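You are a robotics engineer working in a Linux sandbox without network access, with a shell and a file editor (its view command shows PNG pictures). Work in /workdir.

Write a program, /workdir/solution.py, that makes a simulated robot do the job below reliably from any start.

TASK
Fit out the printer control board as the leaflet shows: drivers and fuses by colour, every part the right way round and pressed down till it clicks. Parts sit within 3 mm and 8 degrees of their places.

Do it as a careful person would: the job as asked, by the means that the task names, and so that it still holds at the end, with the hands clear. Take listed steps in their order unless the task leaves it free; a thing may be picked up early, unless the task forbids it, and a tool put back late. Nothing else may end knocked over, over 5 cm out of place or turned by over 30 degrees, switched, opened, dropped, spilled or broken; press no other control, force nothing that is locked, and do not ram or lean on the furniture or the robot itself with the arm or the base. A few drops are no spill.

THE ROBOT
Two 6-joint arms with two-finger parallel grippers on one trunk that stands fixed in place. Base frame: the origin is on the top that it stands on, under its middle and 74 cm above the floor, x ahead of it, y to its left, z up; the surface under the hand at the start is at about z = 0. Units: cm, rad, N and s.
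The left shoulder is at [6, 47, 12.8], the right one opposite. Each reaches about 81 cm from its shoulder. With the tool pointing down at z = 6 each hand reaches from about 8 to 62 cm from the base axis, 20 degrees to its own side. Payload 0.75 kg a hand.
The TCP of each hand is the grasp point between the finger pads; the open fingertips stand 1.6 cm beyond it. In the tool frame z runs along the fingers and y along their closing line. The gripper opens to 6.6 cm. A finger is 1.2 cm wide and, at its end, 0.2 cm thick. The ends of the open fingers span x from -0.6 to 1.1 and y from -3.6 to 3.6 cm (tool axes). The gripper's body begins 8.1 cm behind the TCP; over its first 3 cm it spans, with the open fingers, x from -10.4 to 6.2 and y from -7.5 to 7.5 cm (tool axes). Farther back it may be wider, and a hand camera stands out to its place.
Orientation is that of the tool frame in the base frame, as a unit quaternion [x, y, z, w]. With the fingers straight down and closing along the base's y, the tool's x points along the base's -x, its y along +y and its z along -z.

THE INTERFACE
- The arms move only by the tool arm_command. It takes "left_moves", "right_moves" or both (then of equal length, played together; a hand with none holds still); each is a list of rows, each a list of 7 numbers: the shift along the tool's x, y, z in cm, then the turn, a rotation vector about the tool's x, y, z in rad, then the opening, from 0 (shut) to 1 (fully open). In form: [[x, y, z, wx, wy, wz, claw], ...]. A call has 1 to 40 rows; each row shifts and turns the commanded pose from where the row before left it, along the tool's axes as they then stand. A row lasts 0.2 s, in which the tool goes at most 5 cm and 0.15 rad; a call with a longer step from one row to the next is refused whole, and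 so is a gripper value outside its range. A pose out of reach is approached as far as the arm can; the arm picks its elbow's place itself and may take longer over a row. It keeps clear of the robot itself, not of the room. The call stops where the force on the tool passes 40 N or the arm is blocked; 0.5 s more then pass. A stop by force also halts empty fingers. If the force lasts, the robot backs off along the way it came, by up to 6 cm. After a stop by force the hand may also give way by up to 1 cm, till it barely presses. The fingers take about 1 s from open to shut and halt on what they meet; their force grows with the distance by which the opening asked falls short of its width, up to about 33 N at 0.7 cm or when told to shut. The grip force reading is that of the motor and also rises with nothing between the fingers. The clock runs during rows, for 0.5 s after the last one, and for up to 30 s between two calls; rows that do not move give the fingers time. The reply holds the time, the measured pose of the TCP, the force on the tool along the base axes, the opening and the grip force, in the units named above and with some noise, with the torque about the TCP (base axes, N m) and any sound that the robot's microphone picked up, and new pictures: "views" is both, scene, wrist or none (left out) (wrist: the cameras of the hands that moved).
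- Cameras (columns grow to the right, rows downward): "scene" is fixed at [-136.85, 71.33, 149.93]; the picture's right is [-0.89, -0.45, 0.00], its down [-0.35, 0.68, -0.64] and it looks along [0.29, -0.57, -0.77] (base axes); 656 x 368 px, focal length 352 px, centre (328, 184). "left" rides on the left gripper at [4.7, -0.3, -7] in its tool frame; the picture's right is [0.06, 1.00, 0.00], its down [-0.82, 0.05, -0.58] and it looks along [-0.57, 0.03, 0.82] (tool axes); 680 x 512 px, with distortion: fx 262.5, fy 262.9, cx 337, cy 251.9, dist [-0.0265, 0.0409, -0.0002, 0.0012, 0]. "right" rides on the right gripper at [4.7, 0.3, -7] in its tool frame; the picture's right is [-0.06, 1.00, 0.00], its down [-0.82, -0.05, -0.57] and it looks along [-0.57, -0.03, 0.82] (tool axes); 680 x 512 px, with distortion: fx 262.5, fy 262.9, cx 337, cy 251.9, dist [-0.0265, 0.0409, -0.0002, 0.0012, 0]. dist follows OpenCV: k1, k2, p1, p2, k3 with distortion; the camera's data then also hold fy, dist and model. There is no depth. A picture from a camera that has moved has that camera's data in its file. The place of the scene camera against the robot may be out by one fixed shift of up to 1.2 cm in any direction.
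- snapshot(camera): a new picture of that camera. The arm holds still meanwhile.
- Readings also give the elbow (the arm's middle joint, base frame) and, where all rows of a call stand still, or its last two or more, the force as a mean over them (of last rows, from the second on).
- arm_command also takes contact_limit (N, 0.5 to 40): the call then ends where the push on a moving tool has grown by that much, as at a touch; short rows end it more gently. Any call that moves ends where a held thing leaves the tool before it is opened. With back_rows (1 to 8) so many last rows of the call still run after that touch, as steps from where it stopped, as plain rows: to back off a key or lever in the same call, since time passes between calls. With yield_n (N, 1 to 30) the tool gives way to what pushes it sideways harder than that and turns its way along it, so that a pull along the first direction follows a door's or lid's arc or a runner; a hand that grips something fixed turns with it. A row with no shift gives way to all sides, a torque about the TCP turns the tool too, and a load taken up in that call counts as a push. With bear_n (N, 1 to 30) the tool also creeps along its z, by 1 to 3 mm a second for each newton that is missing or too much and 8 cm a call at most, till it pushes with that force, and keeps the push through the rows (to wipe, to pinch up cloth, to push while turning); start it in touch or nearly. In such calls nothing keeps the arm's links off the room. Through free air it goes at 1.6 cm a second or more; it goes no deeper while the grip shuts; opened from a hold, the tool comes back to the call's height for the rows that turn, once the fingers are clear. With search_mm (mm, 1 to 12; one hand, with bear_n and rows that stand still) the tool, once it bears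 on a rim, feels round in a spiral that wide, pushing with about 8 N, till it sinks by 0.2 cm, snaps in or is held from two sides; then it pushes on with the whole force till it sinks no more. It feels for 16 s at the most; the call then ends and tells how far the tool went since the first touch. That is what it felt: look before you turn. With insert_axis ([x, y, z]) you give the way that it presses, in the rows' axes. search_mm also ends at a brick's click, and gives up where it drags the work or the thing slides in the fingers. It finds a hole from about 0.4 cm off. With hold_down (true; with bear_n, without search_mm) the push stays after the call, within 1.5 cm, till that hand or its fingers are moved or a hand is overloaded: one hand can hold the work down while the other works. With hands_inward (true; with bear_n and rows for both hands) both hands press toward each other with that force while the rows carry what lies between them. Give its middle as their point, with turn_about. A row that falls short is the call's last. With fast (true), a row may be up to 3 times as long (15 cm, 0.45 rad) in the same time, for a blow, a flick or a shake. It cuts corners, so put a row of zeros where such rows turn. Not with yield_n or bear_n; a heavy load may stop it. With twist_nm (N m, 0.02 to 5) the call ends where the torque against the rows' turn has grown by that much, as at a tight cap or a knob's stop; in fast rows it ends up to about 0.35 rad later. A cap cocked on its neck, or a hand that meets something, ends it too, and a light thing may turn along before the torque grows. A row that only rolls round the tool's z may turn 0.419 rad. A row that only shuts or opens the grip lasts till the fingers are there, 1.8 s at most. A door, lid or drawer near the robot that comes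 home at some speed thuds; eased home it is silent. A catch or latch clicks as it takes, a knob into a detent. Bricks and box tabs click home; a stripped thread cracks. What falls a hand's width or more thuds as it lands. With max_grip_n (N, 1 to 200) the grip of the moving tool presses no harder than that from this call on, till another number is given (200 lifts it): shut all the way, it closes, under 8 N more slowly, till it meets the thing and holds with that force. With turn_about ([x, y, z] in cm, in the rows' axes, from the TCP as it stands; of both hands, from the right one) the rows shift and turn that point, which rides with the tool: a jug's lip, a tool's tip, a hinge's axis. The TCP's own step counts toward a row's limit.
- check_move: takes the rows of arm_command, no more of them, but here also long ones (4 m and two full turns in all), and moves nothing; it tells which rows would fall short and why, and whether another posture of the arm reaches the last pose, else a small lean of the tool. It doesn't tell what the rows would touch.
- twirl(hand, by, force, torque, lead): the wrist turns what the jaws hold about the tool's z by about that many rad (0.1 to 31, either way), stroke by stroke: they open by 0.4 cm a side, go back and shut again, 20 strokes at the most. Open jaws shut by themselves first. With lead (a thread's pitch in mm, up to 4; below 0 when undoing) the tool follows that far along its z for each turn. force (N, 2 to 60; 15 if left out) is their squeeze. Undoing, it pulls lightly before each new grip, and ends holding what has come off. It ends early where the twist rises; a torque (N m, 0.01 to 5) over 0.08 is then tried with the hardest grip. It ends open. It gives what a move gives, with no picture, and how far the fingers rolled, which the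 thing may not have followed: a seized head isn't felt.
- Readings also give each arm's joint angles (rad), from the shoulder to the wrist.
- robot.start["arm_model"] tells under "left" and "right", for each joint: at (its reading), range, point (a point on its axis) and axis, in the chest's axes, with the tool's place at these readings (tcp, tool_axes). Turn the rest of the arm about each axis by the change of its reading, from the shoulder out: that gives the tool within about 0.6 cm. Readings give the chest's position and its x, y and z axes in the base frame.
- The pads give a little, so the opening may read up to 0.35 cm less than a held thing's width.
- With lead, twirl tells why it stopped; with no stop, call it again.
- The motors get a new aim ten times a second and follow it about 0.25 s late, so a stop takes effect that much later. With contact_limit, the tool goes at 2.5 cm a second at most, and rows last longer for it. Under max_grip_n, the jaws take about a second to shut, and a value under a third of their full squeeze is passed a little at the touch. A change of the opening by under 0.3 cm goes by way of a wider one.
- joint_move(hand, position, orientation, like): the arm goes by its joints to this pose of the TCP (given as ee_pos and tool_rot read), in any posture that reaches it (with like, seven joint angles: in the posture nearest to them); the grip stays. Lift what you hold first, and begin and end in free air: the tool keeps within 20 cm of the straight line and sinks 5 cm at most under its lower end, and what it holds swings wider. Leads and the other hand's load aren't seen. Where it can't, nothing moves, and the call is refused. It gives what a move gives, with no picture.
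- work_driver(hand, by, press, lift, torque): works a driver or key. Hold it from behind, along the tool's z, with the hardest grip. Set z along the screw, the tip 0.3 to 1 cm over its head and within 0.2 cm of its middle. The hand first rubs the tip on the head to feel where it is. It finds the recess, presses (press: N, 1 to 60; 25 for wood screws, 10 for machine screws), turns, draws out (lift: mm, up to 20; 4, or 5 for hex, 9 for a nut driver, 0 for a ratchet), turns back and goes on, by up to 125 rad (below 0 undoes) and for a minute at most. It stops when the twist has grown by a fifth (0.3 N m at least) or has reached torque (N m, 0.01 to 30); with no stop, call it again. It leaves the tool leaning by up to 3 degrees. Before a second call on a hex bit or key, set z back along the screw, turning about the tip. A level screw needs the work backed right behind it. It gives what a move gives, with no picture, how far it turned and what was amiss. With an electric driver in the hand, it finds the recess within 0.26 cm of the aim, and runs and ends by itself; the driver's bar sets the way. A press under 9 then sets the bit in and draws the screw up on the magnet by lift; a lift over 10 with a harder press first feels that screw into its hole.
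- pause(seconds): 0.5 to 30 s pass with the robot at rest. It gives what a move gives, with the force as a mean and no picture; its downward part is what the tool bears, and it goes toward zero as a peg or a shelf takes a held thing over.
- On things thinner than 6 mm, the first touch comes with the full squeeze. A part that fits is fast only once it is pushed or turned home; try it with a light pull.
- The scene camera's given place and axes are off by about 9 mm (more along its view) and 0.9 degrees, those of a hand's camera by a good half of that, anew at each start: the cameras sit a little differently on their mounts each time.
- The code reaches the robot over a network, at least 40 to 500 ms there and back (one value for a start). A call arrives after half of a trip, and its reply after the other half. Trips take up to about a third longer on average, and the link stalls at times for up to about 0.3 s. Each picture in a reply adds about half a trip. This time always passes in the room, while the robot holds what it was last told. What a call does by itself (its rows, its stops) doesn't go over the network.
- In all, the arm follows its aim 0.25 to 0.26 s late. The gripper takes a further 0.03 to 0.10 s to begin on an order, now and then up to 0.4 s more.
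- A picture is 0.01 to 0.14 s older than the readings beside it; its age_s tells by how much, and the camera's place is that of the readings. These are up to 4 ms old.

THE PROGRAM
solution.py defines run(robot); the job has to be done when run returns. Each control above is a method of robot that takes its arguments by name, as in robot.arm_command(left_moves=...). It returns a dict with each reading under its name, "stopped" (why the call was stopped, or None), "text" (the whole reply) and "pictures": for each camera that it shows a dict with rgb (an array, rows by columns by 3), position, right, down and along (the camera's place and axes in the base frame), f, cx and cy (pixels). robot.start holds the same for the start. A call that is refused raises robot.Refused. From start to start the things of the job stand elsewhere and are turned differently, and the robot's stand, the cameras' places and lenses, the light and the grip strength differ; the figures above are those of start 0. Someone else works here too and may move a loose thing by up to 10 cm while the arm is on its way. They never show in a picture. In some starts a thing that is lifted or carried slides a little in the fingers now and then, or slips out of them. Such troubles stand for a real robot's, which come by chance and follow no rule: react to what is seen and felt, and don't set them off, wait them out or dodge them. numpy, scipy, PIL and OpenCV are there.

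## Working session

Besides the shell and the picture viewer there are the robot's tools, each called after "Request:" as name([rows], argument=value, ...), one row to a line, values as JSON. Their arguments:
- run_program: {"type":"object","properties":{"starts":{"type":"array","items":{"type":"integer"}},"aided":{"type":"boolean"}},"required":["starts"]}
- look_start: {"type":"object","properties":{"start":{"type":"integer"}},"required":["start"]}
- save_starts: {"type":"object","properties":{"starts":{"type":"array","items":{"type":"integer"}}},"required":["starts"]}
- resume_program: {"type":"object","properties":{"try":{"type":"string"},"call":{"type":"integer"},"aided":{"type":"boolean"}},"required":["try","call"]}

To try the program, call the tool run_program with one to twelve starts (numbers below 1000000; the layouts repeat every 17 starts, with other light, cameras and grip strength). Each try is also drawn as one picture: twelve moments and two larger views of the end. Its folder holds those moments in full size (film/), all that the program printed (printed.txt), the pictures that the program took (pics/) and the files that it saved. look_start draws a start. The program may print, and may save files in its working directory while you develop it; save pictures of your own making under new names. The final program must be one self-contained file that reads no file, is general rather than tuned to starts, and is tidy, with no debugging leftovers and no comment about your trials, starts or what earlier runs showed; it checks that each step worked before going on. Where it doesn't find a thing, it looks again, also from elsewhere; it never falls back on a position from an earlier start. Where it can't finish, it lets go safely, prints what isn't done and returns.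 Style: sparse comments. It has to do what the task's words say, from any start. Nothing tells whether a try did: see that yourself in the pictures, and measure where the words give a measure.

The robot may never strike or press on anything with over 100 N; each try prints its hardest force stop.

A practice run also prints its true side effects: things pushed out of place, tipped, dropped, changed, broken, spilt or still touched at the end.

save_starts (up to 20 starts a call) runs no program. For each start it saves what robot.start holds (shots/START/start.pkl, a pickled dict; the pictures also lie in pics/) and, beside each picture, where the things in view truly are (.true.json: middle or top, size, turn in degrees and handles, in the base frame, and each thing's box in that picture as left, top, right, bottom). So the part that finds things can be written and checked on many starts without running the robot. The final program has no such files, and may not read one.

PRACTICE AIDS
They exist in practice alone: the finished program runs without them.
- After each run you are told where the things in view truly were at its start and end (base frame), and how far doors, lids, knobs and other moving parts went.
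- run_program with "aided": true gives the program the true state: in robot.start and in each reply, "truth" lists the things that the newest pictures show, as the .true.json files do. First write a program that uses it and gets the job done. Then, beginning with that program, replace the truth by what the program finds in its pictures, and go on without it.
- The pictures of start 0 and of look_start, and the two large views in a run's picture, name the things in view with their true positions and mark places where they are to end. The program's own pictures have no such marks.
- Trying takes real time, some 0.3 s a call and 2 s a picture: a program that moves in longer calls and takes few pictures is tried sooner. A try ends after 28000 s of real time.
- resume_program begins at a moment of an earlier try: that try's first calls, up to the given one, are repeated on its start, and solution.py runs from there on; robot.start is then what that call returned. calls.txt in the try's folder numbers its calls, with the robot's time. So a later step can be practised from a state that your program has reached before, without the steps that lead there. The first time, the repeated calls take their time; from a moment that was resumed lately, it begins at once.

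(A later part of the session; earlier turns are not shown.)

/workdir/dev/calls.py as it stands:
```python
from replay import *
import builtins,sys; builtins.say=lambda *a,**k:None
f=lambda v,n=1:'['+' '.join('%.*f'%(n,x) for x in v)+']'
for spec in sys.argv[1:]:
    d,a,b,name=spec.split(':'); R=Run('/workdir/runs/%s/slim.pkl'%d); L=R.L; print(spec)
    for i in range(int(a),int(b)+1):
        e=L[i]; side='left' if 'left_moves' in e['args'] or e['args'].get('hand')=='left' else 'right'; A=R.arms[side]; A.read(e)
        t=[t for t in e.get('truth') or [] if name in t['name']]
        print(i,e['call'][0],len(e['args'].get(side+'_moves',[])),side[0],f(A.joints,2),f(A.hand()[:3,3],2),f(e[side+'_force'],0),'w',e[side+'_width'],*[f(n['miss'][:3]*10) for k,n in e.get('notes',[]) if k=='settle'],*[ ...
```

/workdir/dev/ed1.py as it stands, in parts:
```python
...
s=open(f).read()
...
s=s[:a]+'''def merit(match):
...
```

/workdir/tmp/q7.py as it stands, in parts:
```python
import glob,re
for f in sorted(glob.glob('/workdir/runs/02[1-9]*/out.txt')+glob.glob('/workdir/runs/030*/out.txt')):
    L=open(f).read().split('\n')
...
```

```bash
cd /workdir; grep -E " card" runs/037_*/out.txt runs/038_*/out.txt | grep -E " pre | held |TROUBLE|plan |down " | sed 's/runs\///; s/\/out.txt//' | cut -c1-200 | head -120; cat dev/rep.py | head -80
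```

```text
037_start63:518 plan card left 3.02 tip [1.6 0.0 19.6] dir [0.3 0.0 -1.0] w 0.20 1.30
037_start63:521 pre card fit -0.30 a 0.88 d [-0.7 -1.5 0.1] 1 err [2.5 -5.3 -0.2] T0 y-0
037_start63:525 held card fit -0.04 a 0.82 d [0.4 0.9 0.7] 0 err [3.1 -4.8 0.7] T1 y-0
037_start63:528 held card fit -0.17 a 0.84 d [-0.0 0.8 0.7] 0 err [0.0 -3.2 -1.3] T1 y-0
037_start63:532 down card miss [-0.3 0.6 -10.5 0.0]
037_start64:442 plan card left 3.02 tip [1.6 0.0 19.6] dir [0.3 0.0 -1.0] w 0.20 1.30
037_start64:445 pre card fit -0.31 a 0.86 d [0.7 -0.8 0.1] 0 err [2.2 -0.4 0.1] T0 y1
037_start64:450 held card fit -0.04 a 0.81 d [-0.1 0.2 0.5] 0 err [3.3 -0.4 0.6] T1 y1
037_start64:453 held card fit 0.26 a 0.81 d [0.1 -0.3 -0.3] 0 err [6.1 4.3 -1.5] T0 y1
037_start64:456 down card miss [-0.1 0.3 -9.1 0.2]
037_start65:516 plan card left 3.07 tip [1.6 0.0 19.6] dir [0.3 0.0 -1.0] w 0.20 1.30
037_start65:519 pre card fit -0.61 a 0.85 d [-0.8 0.6 0.1] 4 err [-5.0 -2.3 -0.0] T0 y5
037_start65:519 TROUBLE card it has moved
037_start65:522 plan card left 3.06 tip [1.6 0.0 19.6] dir [0.3 0.0 -1.0] w 0.20 1.30
037_start65:525 pre card fit -0.40 a 0.88 d [-0.4 0.0 0.1] 3 err [-4.9 -2.9 -0.3] T0 y4
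037_start65:529 held card fit -0.04 a 0.84 d [-0.4 0.5 0.7] 0 err [-4.8 -3.2 0.0] T1 y1
037_start65:532 held card fit 0.11 a 0.84 d [-0.0 0.3 0.2] 0 err [-2.6 0.6 -0.3] T1 y1
037_start65:536 down card miss [0.3 0.4 -8.0 0.1]
037_start66:507 plan card left 3.31 tip [3.1 0.0 21.5] dir [0.4 0.0 -0.9] w 0.20 1.30
037_start66:510 pre card fit -0.11 a 0.87 d [-0.2 -1.7 -0.0] 3 err [0.6 -0.7 -0.3] T0 y3
037_start66:515 held card fit 0.41 a 0.82 d [0.1 -0.9 0.2] 0 err [1.0 -2.2 0.2] T1 y-0
037_start66:518 held card fit 0.25 a 0.82 d [-0.0 1.1 0.3] 0 err [-1.3 -0.3 -1.7] T1 y-0
037_start66:522 down card miss [-0.6 2.2 -10.7 0.3]
037_start66:526 held card fit 0.25 a 0.82 d [-0.0 -0.0 0.1] 0 err [-2.3 0.5 -2.0] T2 y-1
037_start66:529 down card miss [-0.5 1.0 -9.0 0.1]
037_start67:439 plan card left 2.96 tip [1.6 0.0 19.6] dir [0.3 0.0 -1.0] w 0.20 1.30
037_start67:442 pre card fit -0.15 a 0.88 d [-0.4 -0.9 -0.1] 3 err [-5.2 0.6 -0.7] T0 y4
037_start67:447 held card fit 0.20 a 0.82 d [0.1 -1.2 0.7] 0 err [-4.4 0.2 0.2] T0 y0
037_start67:450 held card fit 0.02 a 0.83 d [-0.0 0.6 0.8] 0 err [-5.7 2.7 -0.8] T0 y-1
037_start67:453 down card miss [-0.4 1.4 -10.4 -0.2]
037_start68:486 plan card left 4.43 tip [2.1 0.0 22.2] dir [0.5 0.0 -0.9] w 0.20 1.30
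037_start68:489 pre card fit -0.03 a 0.85 d [0.3 -2.1 0.3] 1 err [5.0 -1.7 -0.1] T0 y-0
037_start68:493 held card fit 0.31 a 0.82 d [0.1 0.8 0.4] 0 err [5.4 -1.2 0.8] T1 y0
037_start68:496 held card fit 0.41 a 0.82 d [0.1 -0.1 -0.1] 0 err [4.1 0.4 -0.9] T1 y0
037_start68:499 down card miss [-0.6 1.1 -9.5 -0.3]
037_start69:562 plan card left 3.00 tip [1.6 0.0 19.6] dir [0.3 0.0 -1.0] w 0.20 1.30
037_start69:565 pre card fit -0.11 a 0.84 d [0.0 -0.4 -0.4] 0 err [-4.0 -1.1 -0.7] T3 y1
037_start69:569 held card fit 0.12 a 0.80 d [-0.1 -0.8 0.8] 0 err [-3.3 -2.1 -0.1] T2 y0
037_start69:572 held card fit 0.26 a 0.80 d [0.0 0.6 0.4] 0 err [-4.9 -0.4 -2.1] T1 y-0
037_start69:575 down card miss [-0.3 0.4 -7.7 -0.2]
037_start70:603 plan card left 3.00 tip [1.6 0.0 19.6] dir [0.3 0.0 -1.0] w 0.20 1.30
037_start70:606 pre card fit -0.01 a 0.86 d [-1.0 0.2 -0.1] 0 err [3.0 1.3 -0.8] T0 y0
037_start70:610 held card fit 0.07 a 0.83 d [-0.0 -0.2 0.5] 0 err [4.4 1.9 -0.3] T0 y0
037_start70:613 held card fit -0.57 a 0.65 d [-1.7 0.3 -0.1] 0 err [4.0 3.4 0.5] T0 y1
037_start70:617 down card miss [0.8 0.9 -9.6 -0.0]
037_start71:508 plan card right 3.39 tip [-3.1 0.0 21.5] dir [-0.4 0.0 -0.9] w 0.20 1.30
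037_start71:512 pre card fit -0.49 a 0.72 d [-0.5 -0.6 -0.7] 3 err [6.6 -3.5 -1.3] T0 y3
037_start71:512 TROUBLE card it has moved
037_start71:516 plan card right 3.39 tip [-3.1 0.0 21.5] dir [-0.4 0.0 -0.9] w 0.20 1.30
037_start71:520 pre card fit -0.09 a 0.84 d [-0.6 -0.8 -0.5] 2 err [6.4 -3.6 -1.3] T0 y2
037_start71:524 held card fit 0.14 a 0.82 d [-0.0 0.3 0.2] 0 err [5.6 -3.3 -0.6] T2 y-1
037_start71:527 held card fit -0.03 a 0.83 d [0.0 -0.3 -0.1] 0 err [5.1 -3.5 0.3] T0 y-0
037_start71:532 down card miss [-0.1 0.8 -6.5 -0.3]
037_start72:395 plan card left 3.37 tip [3.1 0.0 21.5] dir [0.4 0.0 -0.9] w 0.20 1.30
037_start72:398 pre card fit 0.10 a 0.89 d [0.3 -2.9 0.4] 0 err [4.1 -4.2 0.5] T0 y-0
037_start72:402 held card fit 0.21 a 0.77 d [-0.1 2.6 1.1] 0 err [3.6 -2.4 2.2] T1 y-0
037_start72:405 held card fit -0.08 a 0.87 d [0.1 0.4 0.4] 0 err [2.1 -0.7 -1.9] T0 y0
037_start72:409 down card miss [-0.5 0.5 -10.1 -0.3]
038_start73:628 plan card left 3.46 tip [1.6 0.0 19.6] dir [0.3 0.0 -1.0] w 0.20 1.30
038_start73:631 pre card fit -0.02 a 0.84 d [0.4 -1.7 -0.0] 0 err [-2.1 0.8 -0.4] T0 y2
038_start73:635 held card fit 0.12 a 0.80 d [0.1 -0.5 0.6] 0 err [-1.4 -0.2 0.6] T1 y1
038_start73:638 held card fit 0.09 a 0.80 d [-0.0 0.8 0.3] 0 err [3.0 3.9 -3.2] T0 y1
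038_start73:643 down card miss [-0.4 -0.2 -8.9 -0.1]
038_start74:451 plan card right 4.15 tip [-2.1 0.0 22.2] dir [-0.5 0.0 -0.9] w 0.20 1.30
038_start74:455 pre card fit -0.40 a 0.73 d [-0.5 1.6 -0.1] 2 err [0.5 4.2 -0.9] T0 y3
038_start74:455 TROUBLE card it has moved
038_start74:459 plan card right 4.15 tip [-2.1 0.0 22.2] dir [-0.5 0.0 -0.9] w 0.20 1.30
038_start74:463 pre card fit -0.43 a 0.72 d [-0.4 3.2 0.1] 2 err [0.6 5.6 -0.6] T0 y3
038_start74:467 held card fit 0.36 a 0.79 d [0.1 0.7 -0.1] 0 err [0.4 2.8 -0.5] T1 y-0
038_start74:470 held card fit -0.18 a 0.79 d [-0.0 0.6 0.1] 0 err [0.6 2.9 -2.4] T0 y-0
038_start74:475 down card miss [0.2 -0.5 -7.9 0.1]
038_start75:497 plan card left 3.06 tip [1.6 0.0 19.6] dir [0.3 0.0 -1.0] w 0.20 1.30
038_start75:500 pre card fit -0.14 a 0.83 d [-0.8 -2.5 -0.0] 0 err [-0.5 -5.3 0.0] T0 y1
038_start75:504 held card fit 0.36 a 0.79 d [0.1 0.4 0.2] 0 err [-0.4 -5.2 0.1] T1 y0
038_start75:507 held card fit -0.08 a 0.79 d [0.1 0.9 0.6] 0 err [0.1 -1.3 -0.9] T1 y-0
038_start75:512 down card miss [0.3 0.1 -7.7 -0.1]
038_start76:538 plan card left 3.07 tip [1.6 0.0 19.6] dir [0.3 0.0 -1.0] w 0.20 1.30
038_start76:541 pre card fit -0.37 a 0.85 d [-0.3 -0.6 0.1] 3 err [9.0 -2.6 -0.3] T0 y3
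038_start76:541 TROUBLE card it has moved
038_start76:544 plan card left 3.07 tip [1.6 0.0 19.6] dir [0.3 0.0 -1.0] w 0.20 1.30
038_start76:547 pre card fit -0.24 a 0.87 d [-0.1 -0.6 0.1] 0 err [9.1 -2.8 -0.2] T0 y-0
038_start76:551 held card fit 0.10 a 0.84 d [-0.0 0.4 1.0] 0 err [9.6 -3.1 0.7] T0 y1
038_start76:554 held card fit 0.15 a 0.84 d [-0.0 1.0 0.6] 0 err [8.2 -1.1 -0.5] T0 y0
038_start76:559 down card miss [-0.5 0.3 -11.1 -0.1]
038_start77:425 plan card left 3.01 tip [1.6 0.0 19.6] dir [0.3 0.0 -1.0] w 0.20 1.30
038_start77:428 pre card fit 0.02 a 0.87 d [-0.3 -0.8 -0.2] 0 err [-1.3 -0.3 -0.6] T0 y0
038_start77:432 held card fit 0.20 a 0.86 d [0.0 0.7 0.7] 0 err [-0.6 0.1 0.7] T1 y1
038_start77:435 held card fit 0.05 a 0.87 d [-0.3 1.8 1.2] 0 err [0.9 3.0 0.6] T0 y1
038_start77:440 down card miss [0.0 -0.8 -9.2 0.0]
038_start78:436 plan card left 3.04 tip [1.6 0.0 19.6] dir [0.3 0.0 -1.0] w 0.20 1.30
038_start78:439 pre card fit -0.19 a 0.84 d [0.2 -1.5 -0.0] 0 err [-0.2 -5.2 -0.5] T0 y0
038_start78:443 held card fit 0.07 a 0.81 d [-0.1 0.7 0.2] 0 err [0.6 -5.1 0.3] T1 y-0
038_start78:446 held card fit -0.96 a 0.73 d [-0.6 0.0 0.3] 0 err [-4.2 -3.5 -1.0] T1 y-0
038_start78:450 down card miss [0.3 0.0 -8.2 0.1]
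038_start79:429 plan card left 2.98 tip [1.6 0.0 19.6] dir [0.3 0.0 -1.0] w 0.20 1.30
038_start79:432 pre card fit -0.67 a 0.81 d [0.0 -1.4 0.0] 4 err [1.5 0.3 -0.0] T0 y5
038_start79:432 TROUBLE card it has moved
038_start79:435 plan card left 2.98 tip [1.6 0.0 19.6] dir [0.3 0.0 -1.0] w 0.20 1.30
038_start79:438 pre card fit -0.41 a 0.85 d [0.0 -1.0 -0.1] 3 err [1.5 0.5 -0.0] T0 y5
038_start79:442 held card fit -0.19 a 0.80 d [-0.2 2.2 -0.4] 0 err [1.3 3.6 0.3] T0 y1
038_start79:445 held card fit -0.49 a 0.73 d [0.0 0.6 -0.3] 0 err [4.3 6.7 -4.3] T1 y1
038_start79:450 down card miss [-0.3 1.7 -9.6 -0.0]
038_start79:455 TROUBLE card it did not go in
038_start79:465 plan card left 8.28 tip [0.0 -1.8 24.8] dir [0.0 0.7 -0.7] w 2.36 3.46
038_start79:468 pre card fit 1.07 a 0.92 d [2.9 -3.7 2.1] 0 err [4.8 0.9 1.3] T90 y1
038_start79:474 held card fit 0.71 a 0.98 d [-0.5 -0.1 -0.2] 1 err [4.7 0.8 0.7] T90 y2
038_start79:477 held card fit 0.13 a 0.90 d [-1.7 0.0 0.6] 1 err [4.8 5.4 -4.4] T2 y-0
038_start79:481 down card miss [-0.0 0.8 -7.4 0.0]
038_start79:484 TROUBLE card it did not go in
038_start79:498 pre card fit 1.83 a 0.96 d [-1.4 -0.1 0.9] 0 err [1.9 4.0 0.4] T90 y1
038_start79:501 held card fit 1.30 a 0.96 d [1.6 -0.2 -1.6] 1 err [2.8 4.1 -1.6] T90 y1
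038_start79:510 plan card right 7.76 tip [0.0 -2.3 23.1] dir [0.0 0.6 -0.8] w 2.36 3.46
038_start79:513 pre card fit 0.94 a 0.96 d [-0.4 0.3 0.8] 0 err [1.6 4.4 0.1] T90 y1
038_start79:516 held card fit -0.10 a 0.75 d [0.2 -0.7 0.1] 1 err [1.9 3.4 -0.3] T90 y1
038_start79:519 held card fit -0.24 a 0.93 d [-0.1 0.1 -0.6] 0 err [3.4 2.7 1.3] T0 y1
038_start79:524 down card miss [-0.7 -0.2 -6.9 -0.1]
038_start80:506 plan card left 3.02 tip [1.6 0.0 19.6] dir [0.3 0.0 -1.0] w 0.20 1.30
038_start80:509 pre card fit -0.39 a 0.89 d [-0.5 -0.8 -0.2] 1 err [2.7 -4.7 -0.3] T0 y1
038_start80:509 TROUBLE card it has moved
038_start80:512 plan card left 3.01 tip [1.6 0.0 19.6] dir [0.3 0.0 -1.0] w 0.20 1.30
cv2.setNumThreads(1)
np.set_printoptions(precision=1, suppress=True, linewidth=200)
NAMES={'motor driver':'driver','wide terminal plug':'wide plug','narrow terminal plug':'narrow plug','radio module':'radio','memory stick':'stick','memory card':'card'}
def kind_of(name):
    for a,b in NAMES.items(): name=name.replace(a,b)
    return KINDS.get(name)
OUT=open('out.txt','w')
def fmt(x): return '%.2f'%x if isinstance(x,(float,np.floating)) else '['+' '.join('%.1f'%v for v in x)+']' if isinstance(x,np.ndarray) and x.ndim==1 else str(x)
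def say(*a,quiet=False):
    s='%d '%(len(LOG)-1)+' '.join(map(fmt,a)); print(s,file=OUT,flush=True)
    if not quiet: print(s)
def true_of(kind,p):
    for e in LOG[::-1][:12]:
        if e.get('truth'):
            return min([t for t in e['truth'] if kind_of(t['name']) is kind],key=lambda t:norm(t['centre']-p),default=None)
def report(tag,part,found=None,views=(),**k):
    if tag=='stock':
        return say('stock',*['%s %s;'%(p.kind.name,None if p.pose is None else fmt(p.middle)) for p in part],quiet=True)
    s=[]; plan=k.pop('plan',None)
    if plan: s+=[plan.arm.side,plan.cost,'tip',plan.grasp[:3,3]*10,'dir',plan.grasp[:3,2],'w',plan.width,plan.wide]; k['grasp']=plan.grasp
    if found:
        t=true_of(part.kind,found.middle); s+=['fit',found.fit,'a',found.agreement,'d',(found.middle-part.middle)*10,'%.0f'%(part.kind.turn_between(found.pose,part.pose)/DEG)]
        if hasattr(found,'lead'): s+=['lead',found.lead,'B',found.belief,'at',found.middle,'t%.0f'%(np.arccos(found.pose[2,2].clip(-1,1))/DEG)]
        if t: s+=['err',(found.middle-t['centre'])*10,'T%d'%t['tilt'],'y%.0f'%((heading(found.pose)/DEG-t['yaw']+180)%360-180)]
    note(tag,name=part.name,kind=part.kind.name,pose=part.pose,held=part.held,found=found and found.pose,fit=found and found.fit,views=[v.index for v in views],**k)
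    say(tag,part.name.replace('heat sink of the','sink'),*s,*[x for a,b in k.items() if a not in('boxes','hints','point','goal','seat','grasp') for x in(a,b)],quiet=True)
def wanted(part): return not WANT or any(w in part.name for w in WANT)
WANT=[]
TRIES={}
def give_up(part):
    TRIES[part]=TRIES.get(part,0)+1
    return TRIES[part]>11 or part.searches>2
run=recorded(run)
def extra(F,part): pass
```

```bash
cd /workdir; grep -n -E "^4[2-9][0-9] " runs/038_start79/out.txt | sed -n '1,60p' | cut -c1-170; cat dev/v_exam.py
```

```text
304:420 poise stick miss [0.0 0.6 -3.0 0.2]
305:421 poise stick miss [0.1 -0.6 -2.5 -0.2]
306:422 down stick miss [0.2 0.5 -7.8 -0.0]
307:423 press 11 3.52 [-0.2 -0.2] [-0.4 2.4 6.3] False
308:424 heard snap
309:424 press 17 8.74 [-0.1 -0.0] [3.3 -8.8 11.1] True
310:424 pressed stick miss [0.1 0.5 1.0 -0.1] click True
311:427 check stick fit 1.57 a 0.97 d [-0.7 0.3 0.5] 1 err [2.1 2.0 1.4] T0 y1
312:427 done stick
313:429 holder 0 [2.0 0.7 0.5]
314:429 exam card fit 0.70 a 0.98 d [2.7 2.3 0.0] 2 lead 4.33 B 3.44 at [20.8 17.9 2.2] t1 err [1.5 1.7 -0.0] T0 y1
315:429 plan card left 2.98 tip [1.6 0.0 19.6] dir [0.3 0.0 -1.0] w 0.20 1.30
316:432 pre card fit -0.67 a 0.81 d [0.0 -1.4 0.0] 4 err [1.5 0.3 -0.0] T0 y5
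317:432 TROUBLE card it has moved
318:435 holder 0 [-0.1 -0.0 0.0]
319:435 exam card fit 0.63 a 0.98 d [-0.1 -0.2 0.1] 0 lead 4.28 B 3.34 at [20.8 17.8 2.2] t1 err [1.4 1.5 0.0] T0 y1
320:435 plan card left 2.98 tip [1.6 0.0 19.6] dir [0.3 0.0 -1.0] w 0.20 1.30
321:438 pre card fit -0.41 a 0.85 d [0.0 -1.0 -0.1] 3 err [1.5 0.5 -0.0] T0 y5
322:441 grip card miss 0.07 width -0.08 off [0.5 0.2 -0.3]
323:442 held card fit -0.19 a 0.80 d [-0.2 2.2 -0.4] 0 err [1.3 3.6 0.3] T0 y1
324:445 held card fit -0.49 a 0.73 d [0.0 0.6 -0.3] 0 err [4.3 6.7 -4.3] T1 y1
325:445 hover card board [-0.1 1.8 -2.2]
326:446 poise card miss [0.0 -0.8 -6.3 0.1]
327:447 poise card miss [0.5 -1.6 -3.9 -0.2]
328:448 poise card miss [-0.5 -0.6 -2.3 0.2]
329:449 poise card miss [0.5 0.2 -0.7 0.1]
330:450 down card miss [-0.3 1.7 -9.6 -0.0]
331:451 press 11 0.28 [0.3 -0.5] [3.0 -9.3 12.7] False
332:452 press 17 0.39 [0.2 -0.4] [4.9 -12.9 18.2] False
333:453 press 23 2.77 [0.1 -2.9] [2.5 -7.1 21.9] False
334:454 press 29 14.58 [-0.4 -9.3] [-3.7 13.2 21.1] False
335:454 pressed card miss [-0.5 -8.4 4.8 -0.2] click False
336:455 TROUBLE card it did not go in
337:465 exam card fit 1.94 a 0.99 d [13.6 13.3 -18.2] 114 lead 9.53 B 2.99 at [36.5 1.1 0.0] t89 err [2.0 4.5 -0.8] T90 y2
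338:465 exam card fit 1.94 a 0.99 d [-0.0 -0.0 0.0] 0 lead 9.52 B 2.99 at [36.5 1.1 0.0] t89 err [2.0 4.5 -0.8] T90 y2
339:465 plan card left 8.28 tip [0.0 -1.8 24.8] dir [0.0 0.7 -0.7] w 2.36 3.46
340:468 pre card fit 1.07 a 0.92 d [2.9 -3.7 2.1] 0 err [4.8 0.9 1.3] T90 y1
341:473 grip card miss 0.40 width -0.07 off [1.1 -1.2 3.2]
342:474 held card fit 0.71 a 0.98 d [-0.5 -0.1 -0.2] 1 err [4.7 0.8 0.7] T90 y2
343:477 held card fit 0.13 a 0.90 d [-1.7 0.0 0.6] 1 err [4.8 5.4 -4.4] T2 y-0
344:477 hover card board [0.0 0.0 0.0]
345:478 poise card miss [1.6 -1.2 -4.9 0.1]
346:479 poise card miss [-0.4 -1.0 -4.0 -0.3]
347:480 poise card miss [0.5 -0.1 -1.3 0.1]
348:481 down card miss [-0.0 0.8 -7.4 0.0]
349:482 press 11 1.51 [-1.7 -0.8] [0.6 18.0 9.8] False
350:483 press 17 4.22 [-3.6 -1.5] [0.5 -15.6 16.8] False
351:483 pressed card miss [-3.5 -0.6 -3.2 -0.6] click False
352:484 TROUBLE card it did not go in
353:494 exam card fit 1.83 a 0.99 d [9.8 -4.1 -15.0] 90 lead 8.45 B 2.99 at [35.9 -0.5 0.1] t90 err [3.3 4.1 -0.4] T90 y1
354:494 exam card fit 1.84 a 0.99 d [0.0 -0.0 -0.0] 0 lead 6.30 B 2.99 at [35.9 -0.5 0.1] t90 err [3.3 4.1 -0.4] T90 y1
355:494 stage card right 4.93 tip [0.0 1.0 15.9] dir [0.0 1.0 -0.0] w 2.36 3.46 onward 8.10
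356:498 pre card fit 1.83 a 0.96 d [-1.4 -0.1 0.9] 0 err [1.9 4.0 0.4] T90 y1
from replay import *
R=Run('runs/%s/log.pkl'%sys.argv[1]); cols=[]
for i in map(int,sys.argv[2].split(',')):
    d=[d for t in('exam','pre','held','check') for d in notes(R.L[i],t)][-1]
    for j in d['views']: cols.append(np.vstack(show(R.view(j),KINDS[d['kind']],d['found'],size=200)))
n=8; cols+=[0*cols[0]]*(-len(cols)%n if len(cols)>n else 0)
cv2.imwrite('tmp/v.png',np.vstack([np.hstack(cols[k:k+n]) for k in range(0,len(cols),n)])[...,::-1])
```

```bash
cd /workdir; grep -E "^4[4-6][0-9] " runs/038_start81/out.txt | cut -c1-170; ./py dev/calls.py 038_start81:446:466:"memory card"; ./py dev/calls.py 038_start79:438:456:"memory card"
```

```text
440 holder 0 [0.1 -0.1 -0.4]
440 exam card fit 0.59 a 0.98 d [0.8 1.1 -0.5] 1 lead 3.49 B 3.27 at [8.2 19.0 2.1] t1 err [1.4 2.0 -0.6] T0 y1
440 plan card left 3.01 tip [1.6 0.0 19.6] dir [0.3 0.0 -1.0] w 0.20 1.30
443 pre card fit -0.43 a 0.88 d [0.6 -0.8 -0.1] 0 err [2.0 1.2 -0.6] T0 y1
443 TROUBLE card it has moved
446 holder 0 [0.2 -0.3 -0.1]
446 exam card fit 0.66 a 0.98 d [-0.0 -0.2 0.3] 0 lead 3.57 B 3.37 at [8.2 19.0 2.2] t1 err [1.4 1.8 -0.3] T0 y1
446 plan card left 3.01 tip [1.6 0.0 19.6] dir [0.3 0.0 -1.0] w 0.20 1.30
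449 pre card fit -0.52 a 0.88 d [0.8 -0.6 0.0] 0 err [2.1 1.3 -0.3] T0 y1
453 grip card miss 0.12 width -0.14 off [-0.2 -0.9 0.8]
454 held card fit -0.27 a 0.84 d [-1.9 2.8 -1.2] 1 err [0.3 5.3 -1.4] T1 y1
457 held card fit -0.40 a 0.73 d [0.4 0.7 -0.3] 1 err [5.1 10.1 -2.9] T1 y1
457 hover card board [-0.5 1.0 0.8]
458 poise card miss [-0.4 -2.2 -2.3 -0.1]
459 poise card miss [0.5 -0.6 -2.5 0.1]
460 poise card miss [0.1 0.5 -2.6 0.1]
461 down card miss [-1.7 0.2 -8.3 -0.0]
462 press 11 0.51 [0.1 -0.2] [-2.0 4.4 8.9] False
463 press 17 0.71 [0.3 -0.4] [0.7 -0.1 16.3] False
464 press 23 0.92 [0.7 -1.1] [-4.8 9.7 19.0] False
464 pressed card miss [-1.0 -1.0 -7.4 0.1] click False
465 TROUBLE card it did not go in
038_start81:446:466:memory card
446 a 16 l [1.52 0.05 2.07 0.01 1.27 2.92] [8.18 18.92 5.99] [0 9 -2] w 6.56 ([8.1, 18.8, 2.2], 0, -68.0)  
447 a 26 l [1.54 -0.25 2.42 -0.07 0.73 0.45] [8.24 18.91 5.53] [0 -1 5] w 2.76 ([8.1, 18.8, 2.2], 0, -68.0)  
448 j 0 l [1.54 -0.25 2.42 -0.06 0.73 0.44] [8.24 18.94 5.47] [0 0 -4] w 2.76 ([8.1, 18.8, 2.2], 0, -68.0)  
449 a 5 l [1.54 -0.22 2.43 -0.07 0.69 0.46] [8.43 18.82 4.46] [1 -0 4] w 2.76 ([8.1, 18.8, 2.2], 0, -68.0)  
450 a 1 l [1.54 -0.22 2.43 -0.07 0.69 0.46] [8.41 18.84 4.45] [-1 0 3] w 1.25 ([8.1, 18.8, 2.2], 0, -68.0)  
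451 a 5 l [1.54 -0.17 2.47 -0.08 0.61 0.46] [8.18 18.74 2.66] [1 -2 6] w 1.25 [1.3 1.0 -1.3] ([8.1, 18.8, 2.2], 0, -68.0)  
452 a 2 l [1.54 -0.17 2.47 -0.09 0.60 0.48] [8.30 18.73 2.61] [0 -3 6] w 1.25 [0.1 1.1 -0.7] ([8.1, 18.8, 2.2], 0, -68.0)  
453 a 2 l [1.55 -0.17 2.47 -0.10 0.60 0.49] [8.29 18.74 2.61] [1 -2 -0] w 0.06 ([7.9, 18.7, 2.2], 1, -68.0)  
454 a 6 l [1.55 -0.24 2.43 -0.07 0.71 0.46] [8.22 18.83 5.12] [0 -2 -8] w 0.06 ([7.9, 18.8, 4.7], 1, -68.0)  
455 a 17 l [1.23 0.77 0.89 0.14 1.22 -0.37] [24.24 -10.56 6.66] [-6 19 -1] w 0.06 ([23.7, -10.9, 6.3], 1, -90.0)  
456 j 0 l [1.23 0.77 0.88 0.14 1.22 -0.37] [24.23 -10.61 6.73] [-3 6 -4] w 0.06 ([23.7, -10.9, 6.4], 1, -90.0)  
457 a 5 l [1.23 0.78 0.90 0.14 1.20 -0.36] [24.34 -10.63 5.81] [0 -2 4] w 0.06 ([23.8, -11.0, 5.5], 1, -90.0)  
458 a 7 l [1.23 0.78 0.92 0.15 1.19 -0.37] [24.24 -10.42 5.19] [0 -3 3] w 0.06 ([23.7, -10.8, 4.8], 1, -90.0)  
459 a 7 l [1.23 0.78 0.91 0.15 1.19 -0.38] [24.16 -10.56 5.22] [-7 19 -1] w 0.06 ([23.6, -10.9, 4.9], 1, -90.0)  
460 a 7 l [1.23 0.78 0.91 0.16 1.18 -0.38] [24.20 -10.67 5.23] [-2 4 2] w 0.06 ([23.7, -11.0, 4.9], 1, -90.0)  
461 a 8 l [1.23 0.79 0.92 0.15 1.17 -0.38] [24.37 -10.65 4.60] [-2 6 4] w 0.06 ([23.8, -11.0, 4.3], 1, -90.0)  
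462 a 4 l [1.23 0.79 0.92 0.15 1.17 -0.38] [24.36 -10.63 4.55] [-2 4 9] w 0.06 ([23.8, -11.0, 4.2], 1, -90.0)  
463 a 4 l [1.23 0.79 0.92 0.15 1.17 -0.38] [24.34 -10.61 4.53] [1 -0 16] w 0.06 ([23.8, -10.9, 4.2], 1, -90.0)  
464 a 4 l [1.23 0.79 0.92 0.15 1.17 -0.38] [24.29 -10.54 4.51] [-5 10 19] w 0.06 ([23.7, -10.9, 4.2], 1, -90.0)  
465 a 6 l [1.23 0.77 0.88 0.15 1.23 -0.38] [24.33 -10.43 6.58] [1 -3 -7] w 0.06 ([23.8, -10.8, 6.2], 1, -90.0)  
466 a 10 l [0.96 0.62 1.24 0.23 1.05 -0.69] [35.24 -0.48 3.93] [2 -2 4] w 0.06 ([34.8, -0.9, 3.5], 1, -90.0)  
038_start79:438:456:memory card
438 a 5 l [1.01 -0.06 2.26 0.24 0.73 -0.75] [20.88 17.57 4.64] [1 -1 7] w 2.8 ([20.7, 17.7, 2.2], 0, -92.0)  
439 a 1 l [1.01 -0.05 2.26 0.24 0.73 -0.75] [20.80 17.64 4.50] [-2 3 1] w 1.26 ([20.7, 17.7, 2.2], 0, -92.0)  
440 a 5 l [1.02 -0.01 2.29 0.25 0.65 -0.78] [20.91 17.70 2.55] [1 -1 6] w 1.26 [-0.6 -0.1 0.2] ([20.7, 17.7, 2.2], 0, -92.0)  
441 a 2 l [1.02 -0.01 2.29 0.25 0.65 -0.78] [20.90 17.71 2.54] [0 -1 -0] w 0.12 ([20.7, 17.7, 2.2], 0, -92.0)  
442 a 6 l [1.02 -0.07 2.26 0.22 0.75 -0.75] [20.86 17.79 5.00] [-0 0 -9] w 0.12 ([20.7, 17.8, 4.6], 0, -92.0)  
443 a 14 l [1.25 0.78 0.88 0.09 1.21 -0.35] [23.95 -10.74 6.58] [1 -3 5] w 0.12 ([23.5, -11.0, 6.6], 1, -90.0)  
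444 j 0 l [1.25 0.78 0.88 0.09 1.22 -0.35] [23.91 -10.60 6.55] [-2 6 -2] w 0.12 ([23.5, -10.9, 6.5], 1, -90.0)  
445 a 5 l [1.25 0.80 0.89 0.09 1.19 -0.35] [24.27 -10.75 5.48] [3 -7 5] w 0.12 ([23.8, -11.0, 5.5], 1, -90.0)  
446 a 7 l [1.25 0.80 0.89 0.09 1.20 -0.36] [24.14 -10.49 5.12] [2 -7 3] w 0.12 ([23.7, -10.8, 5.1], 0, -90.0)  
447 a 7 l [1.25 0.80 0.89 0.09 1.20 -0.36] [24.10 -10.43 4.87] [-3 12 -0] w 0.12 ([23.6, -10.7, 4.9], 0, -90.0)  
448 a 7 l [1.25 0.80 0.89 0.09 1.19 -0.36] [24.19 -10.52 4.71] [-4 10 0] w 0.12 ([23.7, -10.8, 4.7], 1, -90.0)  
449 a 7 l [1.25 0.80 0.90 0.10 1.18 -0.36] [24.11 -10.59 4.55] [-1 3 1] w 0.12 ([23.6, -10.9, 4.5], 0, -90.0)  
450 a 8 l [1.25 0.81 0.90 0.10 1.17 -0.36] [24.18 -10.73 4.25] [-1 2 4] w 0.12 ([23.7, -11.0, 4.3], 0, -90.0)  
451 a 4 l [1.25 0.81 0.90 0.10 1.18 -0.36] [24.14 -10.68 4.22] [3 -9 13] w 0.12 ([23.7, -11.0, 4.2], 0, -90.0)  
452 a 4 l [1.25 0.81 0.91 0.10 1.17 -0.36] [24.16 -10.69 4.21] [5 -13 18] w 0.12 ([23.7, -11.0, 4.2], 0, -90.0)  
453 a 4 l [1.25 0.81 0.91 0.10 1.18 -0.36] [24.17 -10.44 3.97] [2 -7 22] w 0.12 ([23.7, -10.8, 4.1], 6, -90.0)  
454 a 4 l [1.24 0.82 0.93 0.09 1.18 -0.36] [24.22 -9.80 2.79] [-4 13 21] w 0.14 ([23.7, -10.2, 3.3], 37, -90.0)  
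455 a 6 l [1.24 0.79 0.89 0.09 1.23 -0.36] [24.24 -9.67 5.06] [-0 2 -7] w 0.14 ([23.8, -10.1, 5.6], 37, -90.0)  
456 a 11 l [0.98 0.66 1.19 0.15 1.10 -0.65] [35.33 -0.48 3.72] [2 -3 5] w 0.14 ([35.0, -0.9, 4.1], 37, -90.0)  
```

```bash
cd /workdir; ./py dev/v_exam.py 038_start81 449,454,457; cp tmp/v.png tmp/v1.png; ./py dev/v_exam.py 038_start79 438,442,445; cp tmp/v.png tmp/v2.png;  ./py dev/v_exam.py 038_start75 500,504,507; ./py -c "
import cv2,numpy as np
a=[cv2.imread('/workdir/tmp/%s.png'%n) for n in ('v1','v2','v')]
cv2.imwrite('/workdir/tmp/v.png',np.hstack(a))
"; ./py dev/calls.py 038_start75:506:516:"memory card"; cat dev/replay.py
```

```text
038_start75:506:516:memory card
506 j 0 l [1.26 0.80 0.84 0.04 1.25 -0.34] [23.67 -11.00 6.52] [2 -8 -0] w 0.09 ([23.6, -10.4, 6.3], 1, -90.0)  
507 a 5 l [1.26 0.80 0.87 0.04 1.21 -0.34] [23.71 -11.03 5.33] [3 -5 4] w 0.09 ([23.7, -10.5, 5.1], 1, -90.0)  
508 a 7 l [1.27 0.81 0.87 0.03 1.22 -0.33] [23.59 -10.89 5.09] [-5 18 -2] w 0.09 ([23.6, -10.3, 4.9], 1, -90.0)  
509 a 7 l [1.27 0.81 0.86 0.03 1.22 -0.33] [23.73 -11.04 5.06] [-7 21 -3] w 0.09 ([23.7, -10.5, 4.9], 1, -90.0)  
510 a 7 l [1.27 0.81 0.86 0.03 1.21 -0.34] [23.80 -11.10 5.02] [-3 13 -1] w 0.09 ([23.8, -10.5, 4.8], 1, -90.0)  
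511 a 7 l [1.27 0.81 0.87 0.03 1.21 -0.34] [23.72 -11.02 4.72] [-2 8 1] w 0.09 ([23.7, -10.5, 4.5], 1, -90.0)  
512 a 8 l [1.27 0.82 0.88 0.03 1.19 -0.33] [23.72 -11.03 4.14] [-2 9 4] w 0.09 ([23.7, -10.4, 4.0], 1, -90.0)  
513 a 4 l [1.27 0.82 0.89 0.03 1.18 -0.34] [23.72 -11.00 3.73] [3 -10 9] w 0.09 ([23.7, -10.4, 3.5], 1, -90.0)  
514 a 4 l [1.27 0.83 0.89 0.03 1.18 -0.34] [23.73 -10.99 3.20] [1 1 12] w 0.09 ([23.7, -10.4, 3.0], 1, -90.0)  snap
515 a 2 l [1.27 0.83 0.90 0.03 1.17 -0.34] [23.73 -10.98 3.20] [7 -22 4] w 0.09 ([23.7, -10.4, 3.0], 1, -90.0)  
516 a 1 l [1.27 0.83 0.90 0.03 1.18 -0.34] [23.70 -10.79 3.11] [4 -8 2] w 1.28 ([23.7, -10.4, 3.0], 0, -90.0)  
from calib import *
from d_arm import *
class Fake:
    def __init__(s,start): s.start=start
def dec(e): return dict(e,pictures={k:dict(p,rgb=img(e,k)) for k,p in e['pictures'].items()})
def arm_views(L,side,tags=('survey',)):
    es=[dec(e) for e in L if e['side']==side and e['tag'] in tags]
    a=Arm(Fake(es[0]),side); vs=[]
    for e in es: a.read(e); v=a.view(); v.e=e; vs.append(v)
    a.learn_camera(vs); return a,vs
def notes(e,tag): return [d for t,d in e.get('notes',[]) if t==tag]
class Run:
    def __init__(s,f):
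        s.L=L=load(f); s.arms={k:Arm(Fake(L[0]),k) for k in('left','right')}
        c=[d for e in L for d in notes(e,'calib')][-1]; s.place=c['place']; s.B=on_table(*s.place)
        for k,a in s.arms.items(): a.__dict__.update(c['arms'][k])
    def view(s,i):
        e=dec(s.L[i]); a=s.arms[[k for k in e['pictures'] if k!='scene'][0]]; a.read(e); v=a.view(); v.cam=a.camera(v.joints); v.e=e; v.i=i; return v
    def tagged(s,tag): return [(i,d) for i,e in enumerate(s.L) for d in notes(e,tag)]
def crop(v,p,r=48,size=190,gam=.75):
    x,y=v.project(carry(inv(v.cam),np.array(p,float))).astype(int)
    return cv2.resize(np.clip(255*(v.patch(v.rgb,x-r,y-r,x+r,y+r)/215)**gam,0,255).astype(np.uint8),(size,size),interpolation=cv2.INTER_CUBIC)
def fitpic(v,shape,T,r=55,scale=2,gain=1.3,more=()):
    x,y=v.project(carry(T,shape.middle)); x=np.clip(x,r,680-r); y=np.clip(y,r,512-r)
    im=np.clip(v.patch(v.rgb,int(x-r),int(y-r),int(x+r),int(y+r))*gain,0,255).astype(np.uint8); im=cv2.resize(im,None,fx=scale,fy=scale,interpolation=cv2.INTER_CUBIC)
    win=(int(x-r),int(y-r),int(x-r)+2*r,int(y-r)+2*r); im=im[:2*r*scale,:2*r*scale]
    for s,t in [(shape,T),*more]:
        g=s.group[s.draw(v,t,win,scale)][:im.shape[0],:im.shape[1]]; e=(g!=np.roll(g,1,0))|(g!=np.roll(g,1,1)); im[e]=(im[e]*.4+np.array([255,0,255])*.6).astype(np.uint8)
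    return im
NAMES={'motor driver':'driver','wide terminal plug':'wide plug','narrow terminal plug':'narrow plug','radio module':'radio','memory stick':'stick','memory card':'card'}
def kind_of(name):
    for a,b in NAMES.items(): name=name.replace(a,b)
    return KINDS.get(name)
def survey(n):
    L=load(glob.glob('/workdir/data/00[56]_start%d.pkl'%n)[0]); c=load('/workdir/data/survey_calib.pkl')[n]; vs=[]; arms=[]
    for side in('left','right'):
        es=[dec(e) for e in L if e['side']==side and e['tag']=='survey']; a=Arm(Fake(es[0]),side); a.__dict__.update(c['arms'][side]); arms.append(a)
        for e in es: a.read(e); v=a.view(); v.cam=v.camera; vs.append(v)
    return arms,vs,c['place'],load('/workdir/data/layouts.pkl')[n%17]
def show(v,kind,T,more=(),size=260):
    c=inv(v.camera); p=carry(c@T,kind.shape.middle); r=int(v.focal[0]*(norm(kind.shape.size)/2+0.9)/p[2]); s=max(1,round(size/2/r))
    a=fitpic(v,kind.shape,c@T,r,s,1.25,[(sh,c@t) for sh,t in more]); x,y=v.project(p); x=np.clip(x,r,680-r); y=np.clip(y,r,512-r)
    b=np.clip(v.patch(v.rgb,int(x-r),int(y-r),int(x+r),int(y+r))*1.25,0,255).astype(np.uint8)
    return [cv2.resize(z,(size,size),interpolation=cv2.INTER_CUBIC) for z in(b,a)]
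def truth_at(L,i,kind,p):
    for e in L[i::-1][:40]:
        c=[t for t in e.get('truth') or [] if kind_of(t['name']) is kind]
        if c: return min(c,key=lambda t:norm(t['centre']-p))
def final_truth(L):
    last={}
    for e in L:
        for t in e.get('truth') or []:
            if kind_of(t['name']) and t['name']!='heat sink': last[kind_of(t['name']).name]=t
    return last
def true_board(R):
    P=[(SOCKETS[k].middle[:2],np.array(t['centre'][:2])) for k,t in final_truth(R.L).items() if norm(carry(R.B,SOCKETS[k].middle)[:2]-t['centre'][:2])<0.8 and t['tilt']<3]
    a,b=map(np.array,zip(*P))
    return on_table(*least_squares(lambda x:(carry(on_table(*x),np.c_[a,0*a[:,0]])[:,:2]-b).ravel(),R.place,loss='soft_l1',f_scale=0.05).x)
def space_at(R,i):
    d=[d for t in('exam','pre') for d in notes(R.L[i],t)][-1]; return d
```

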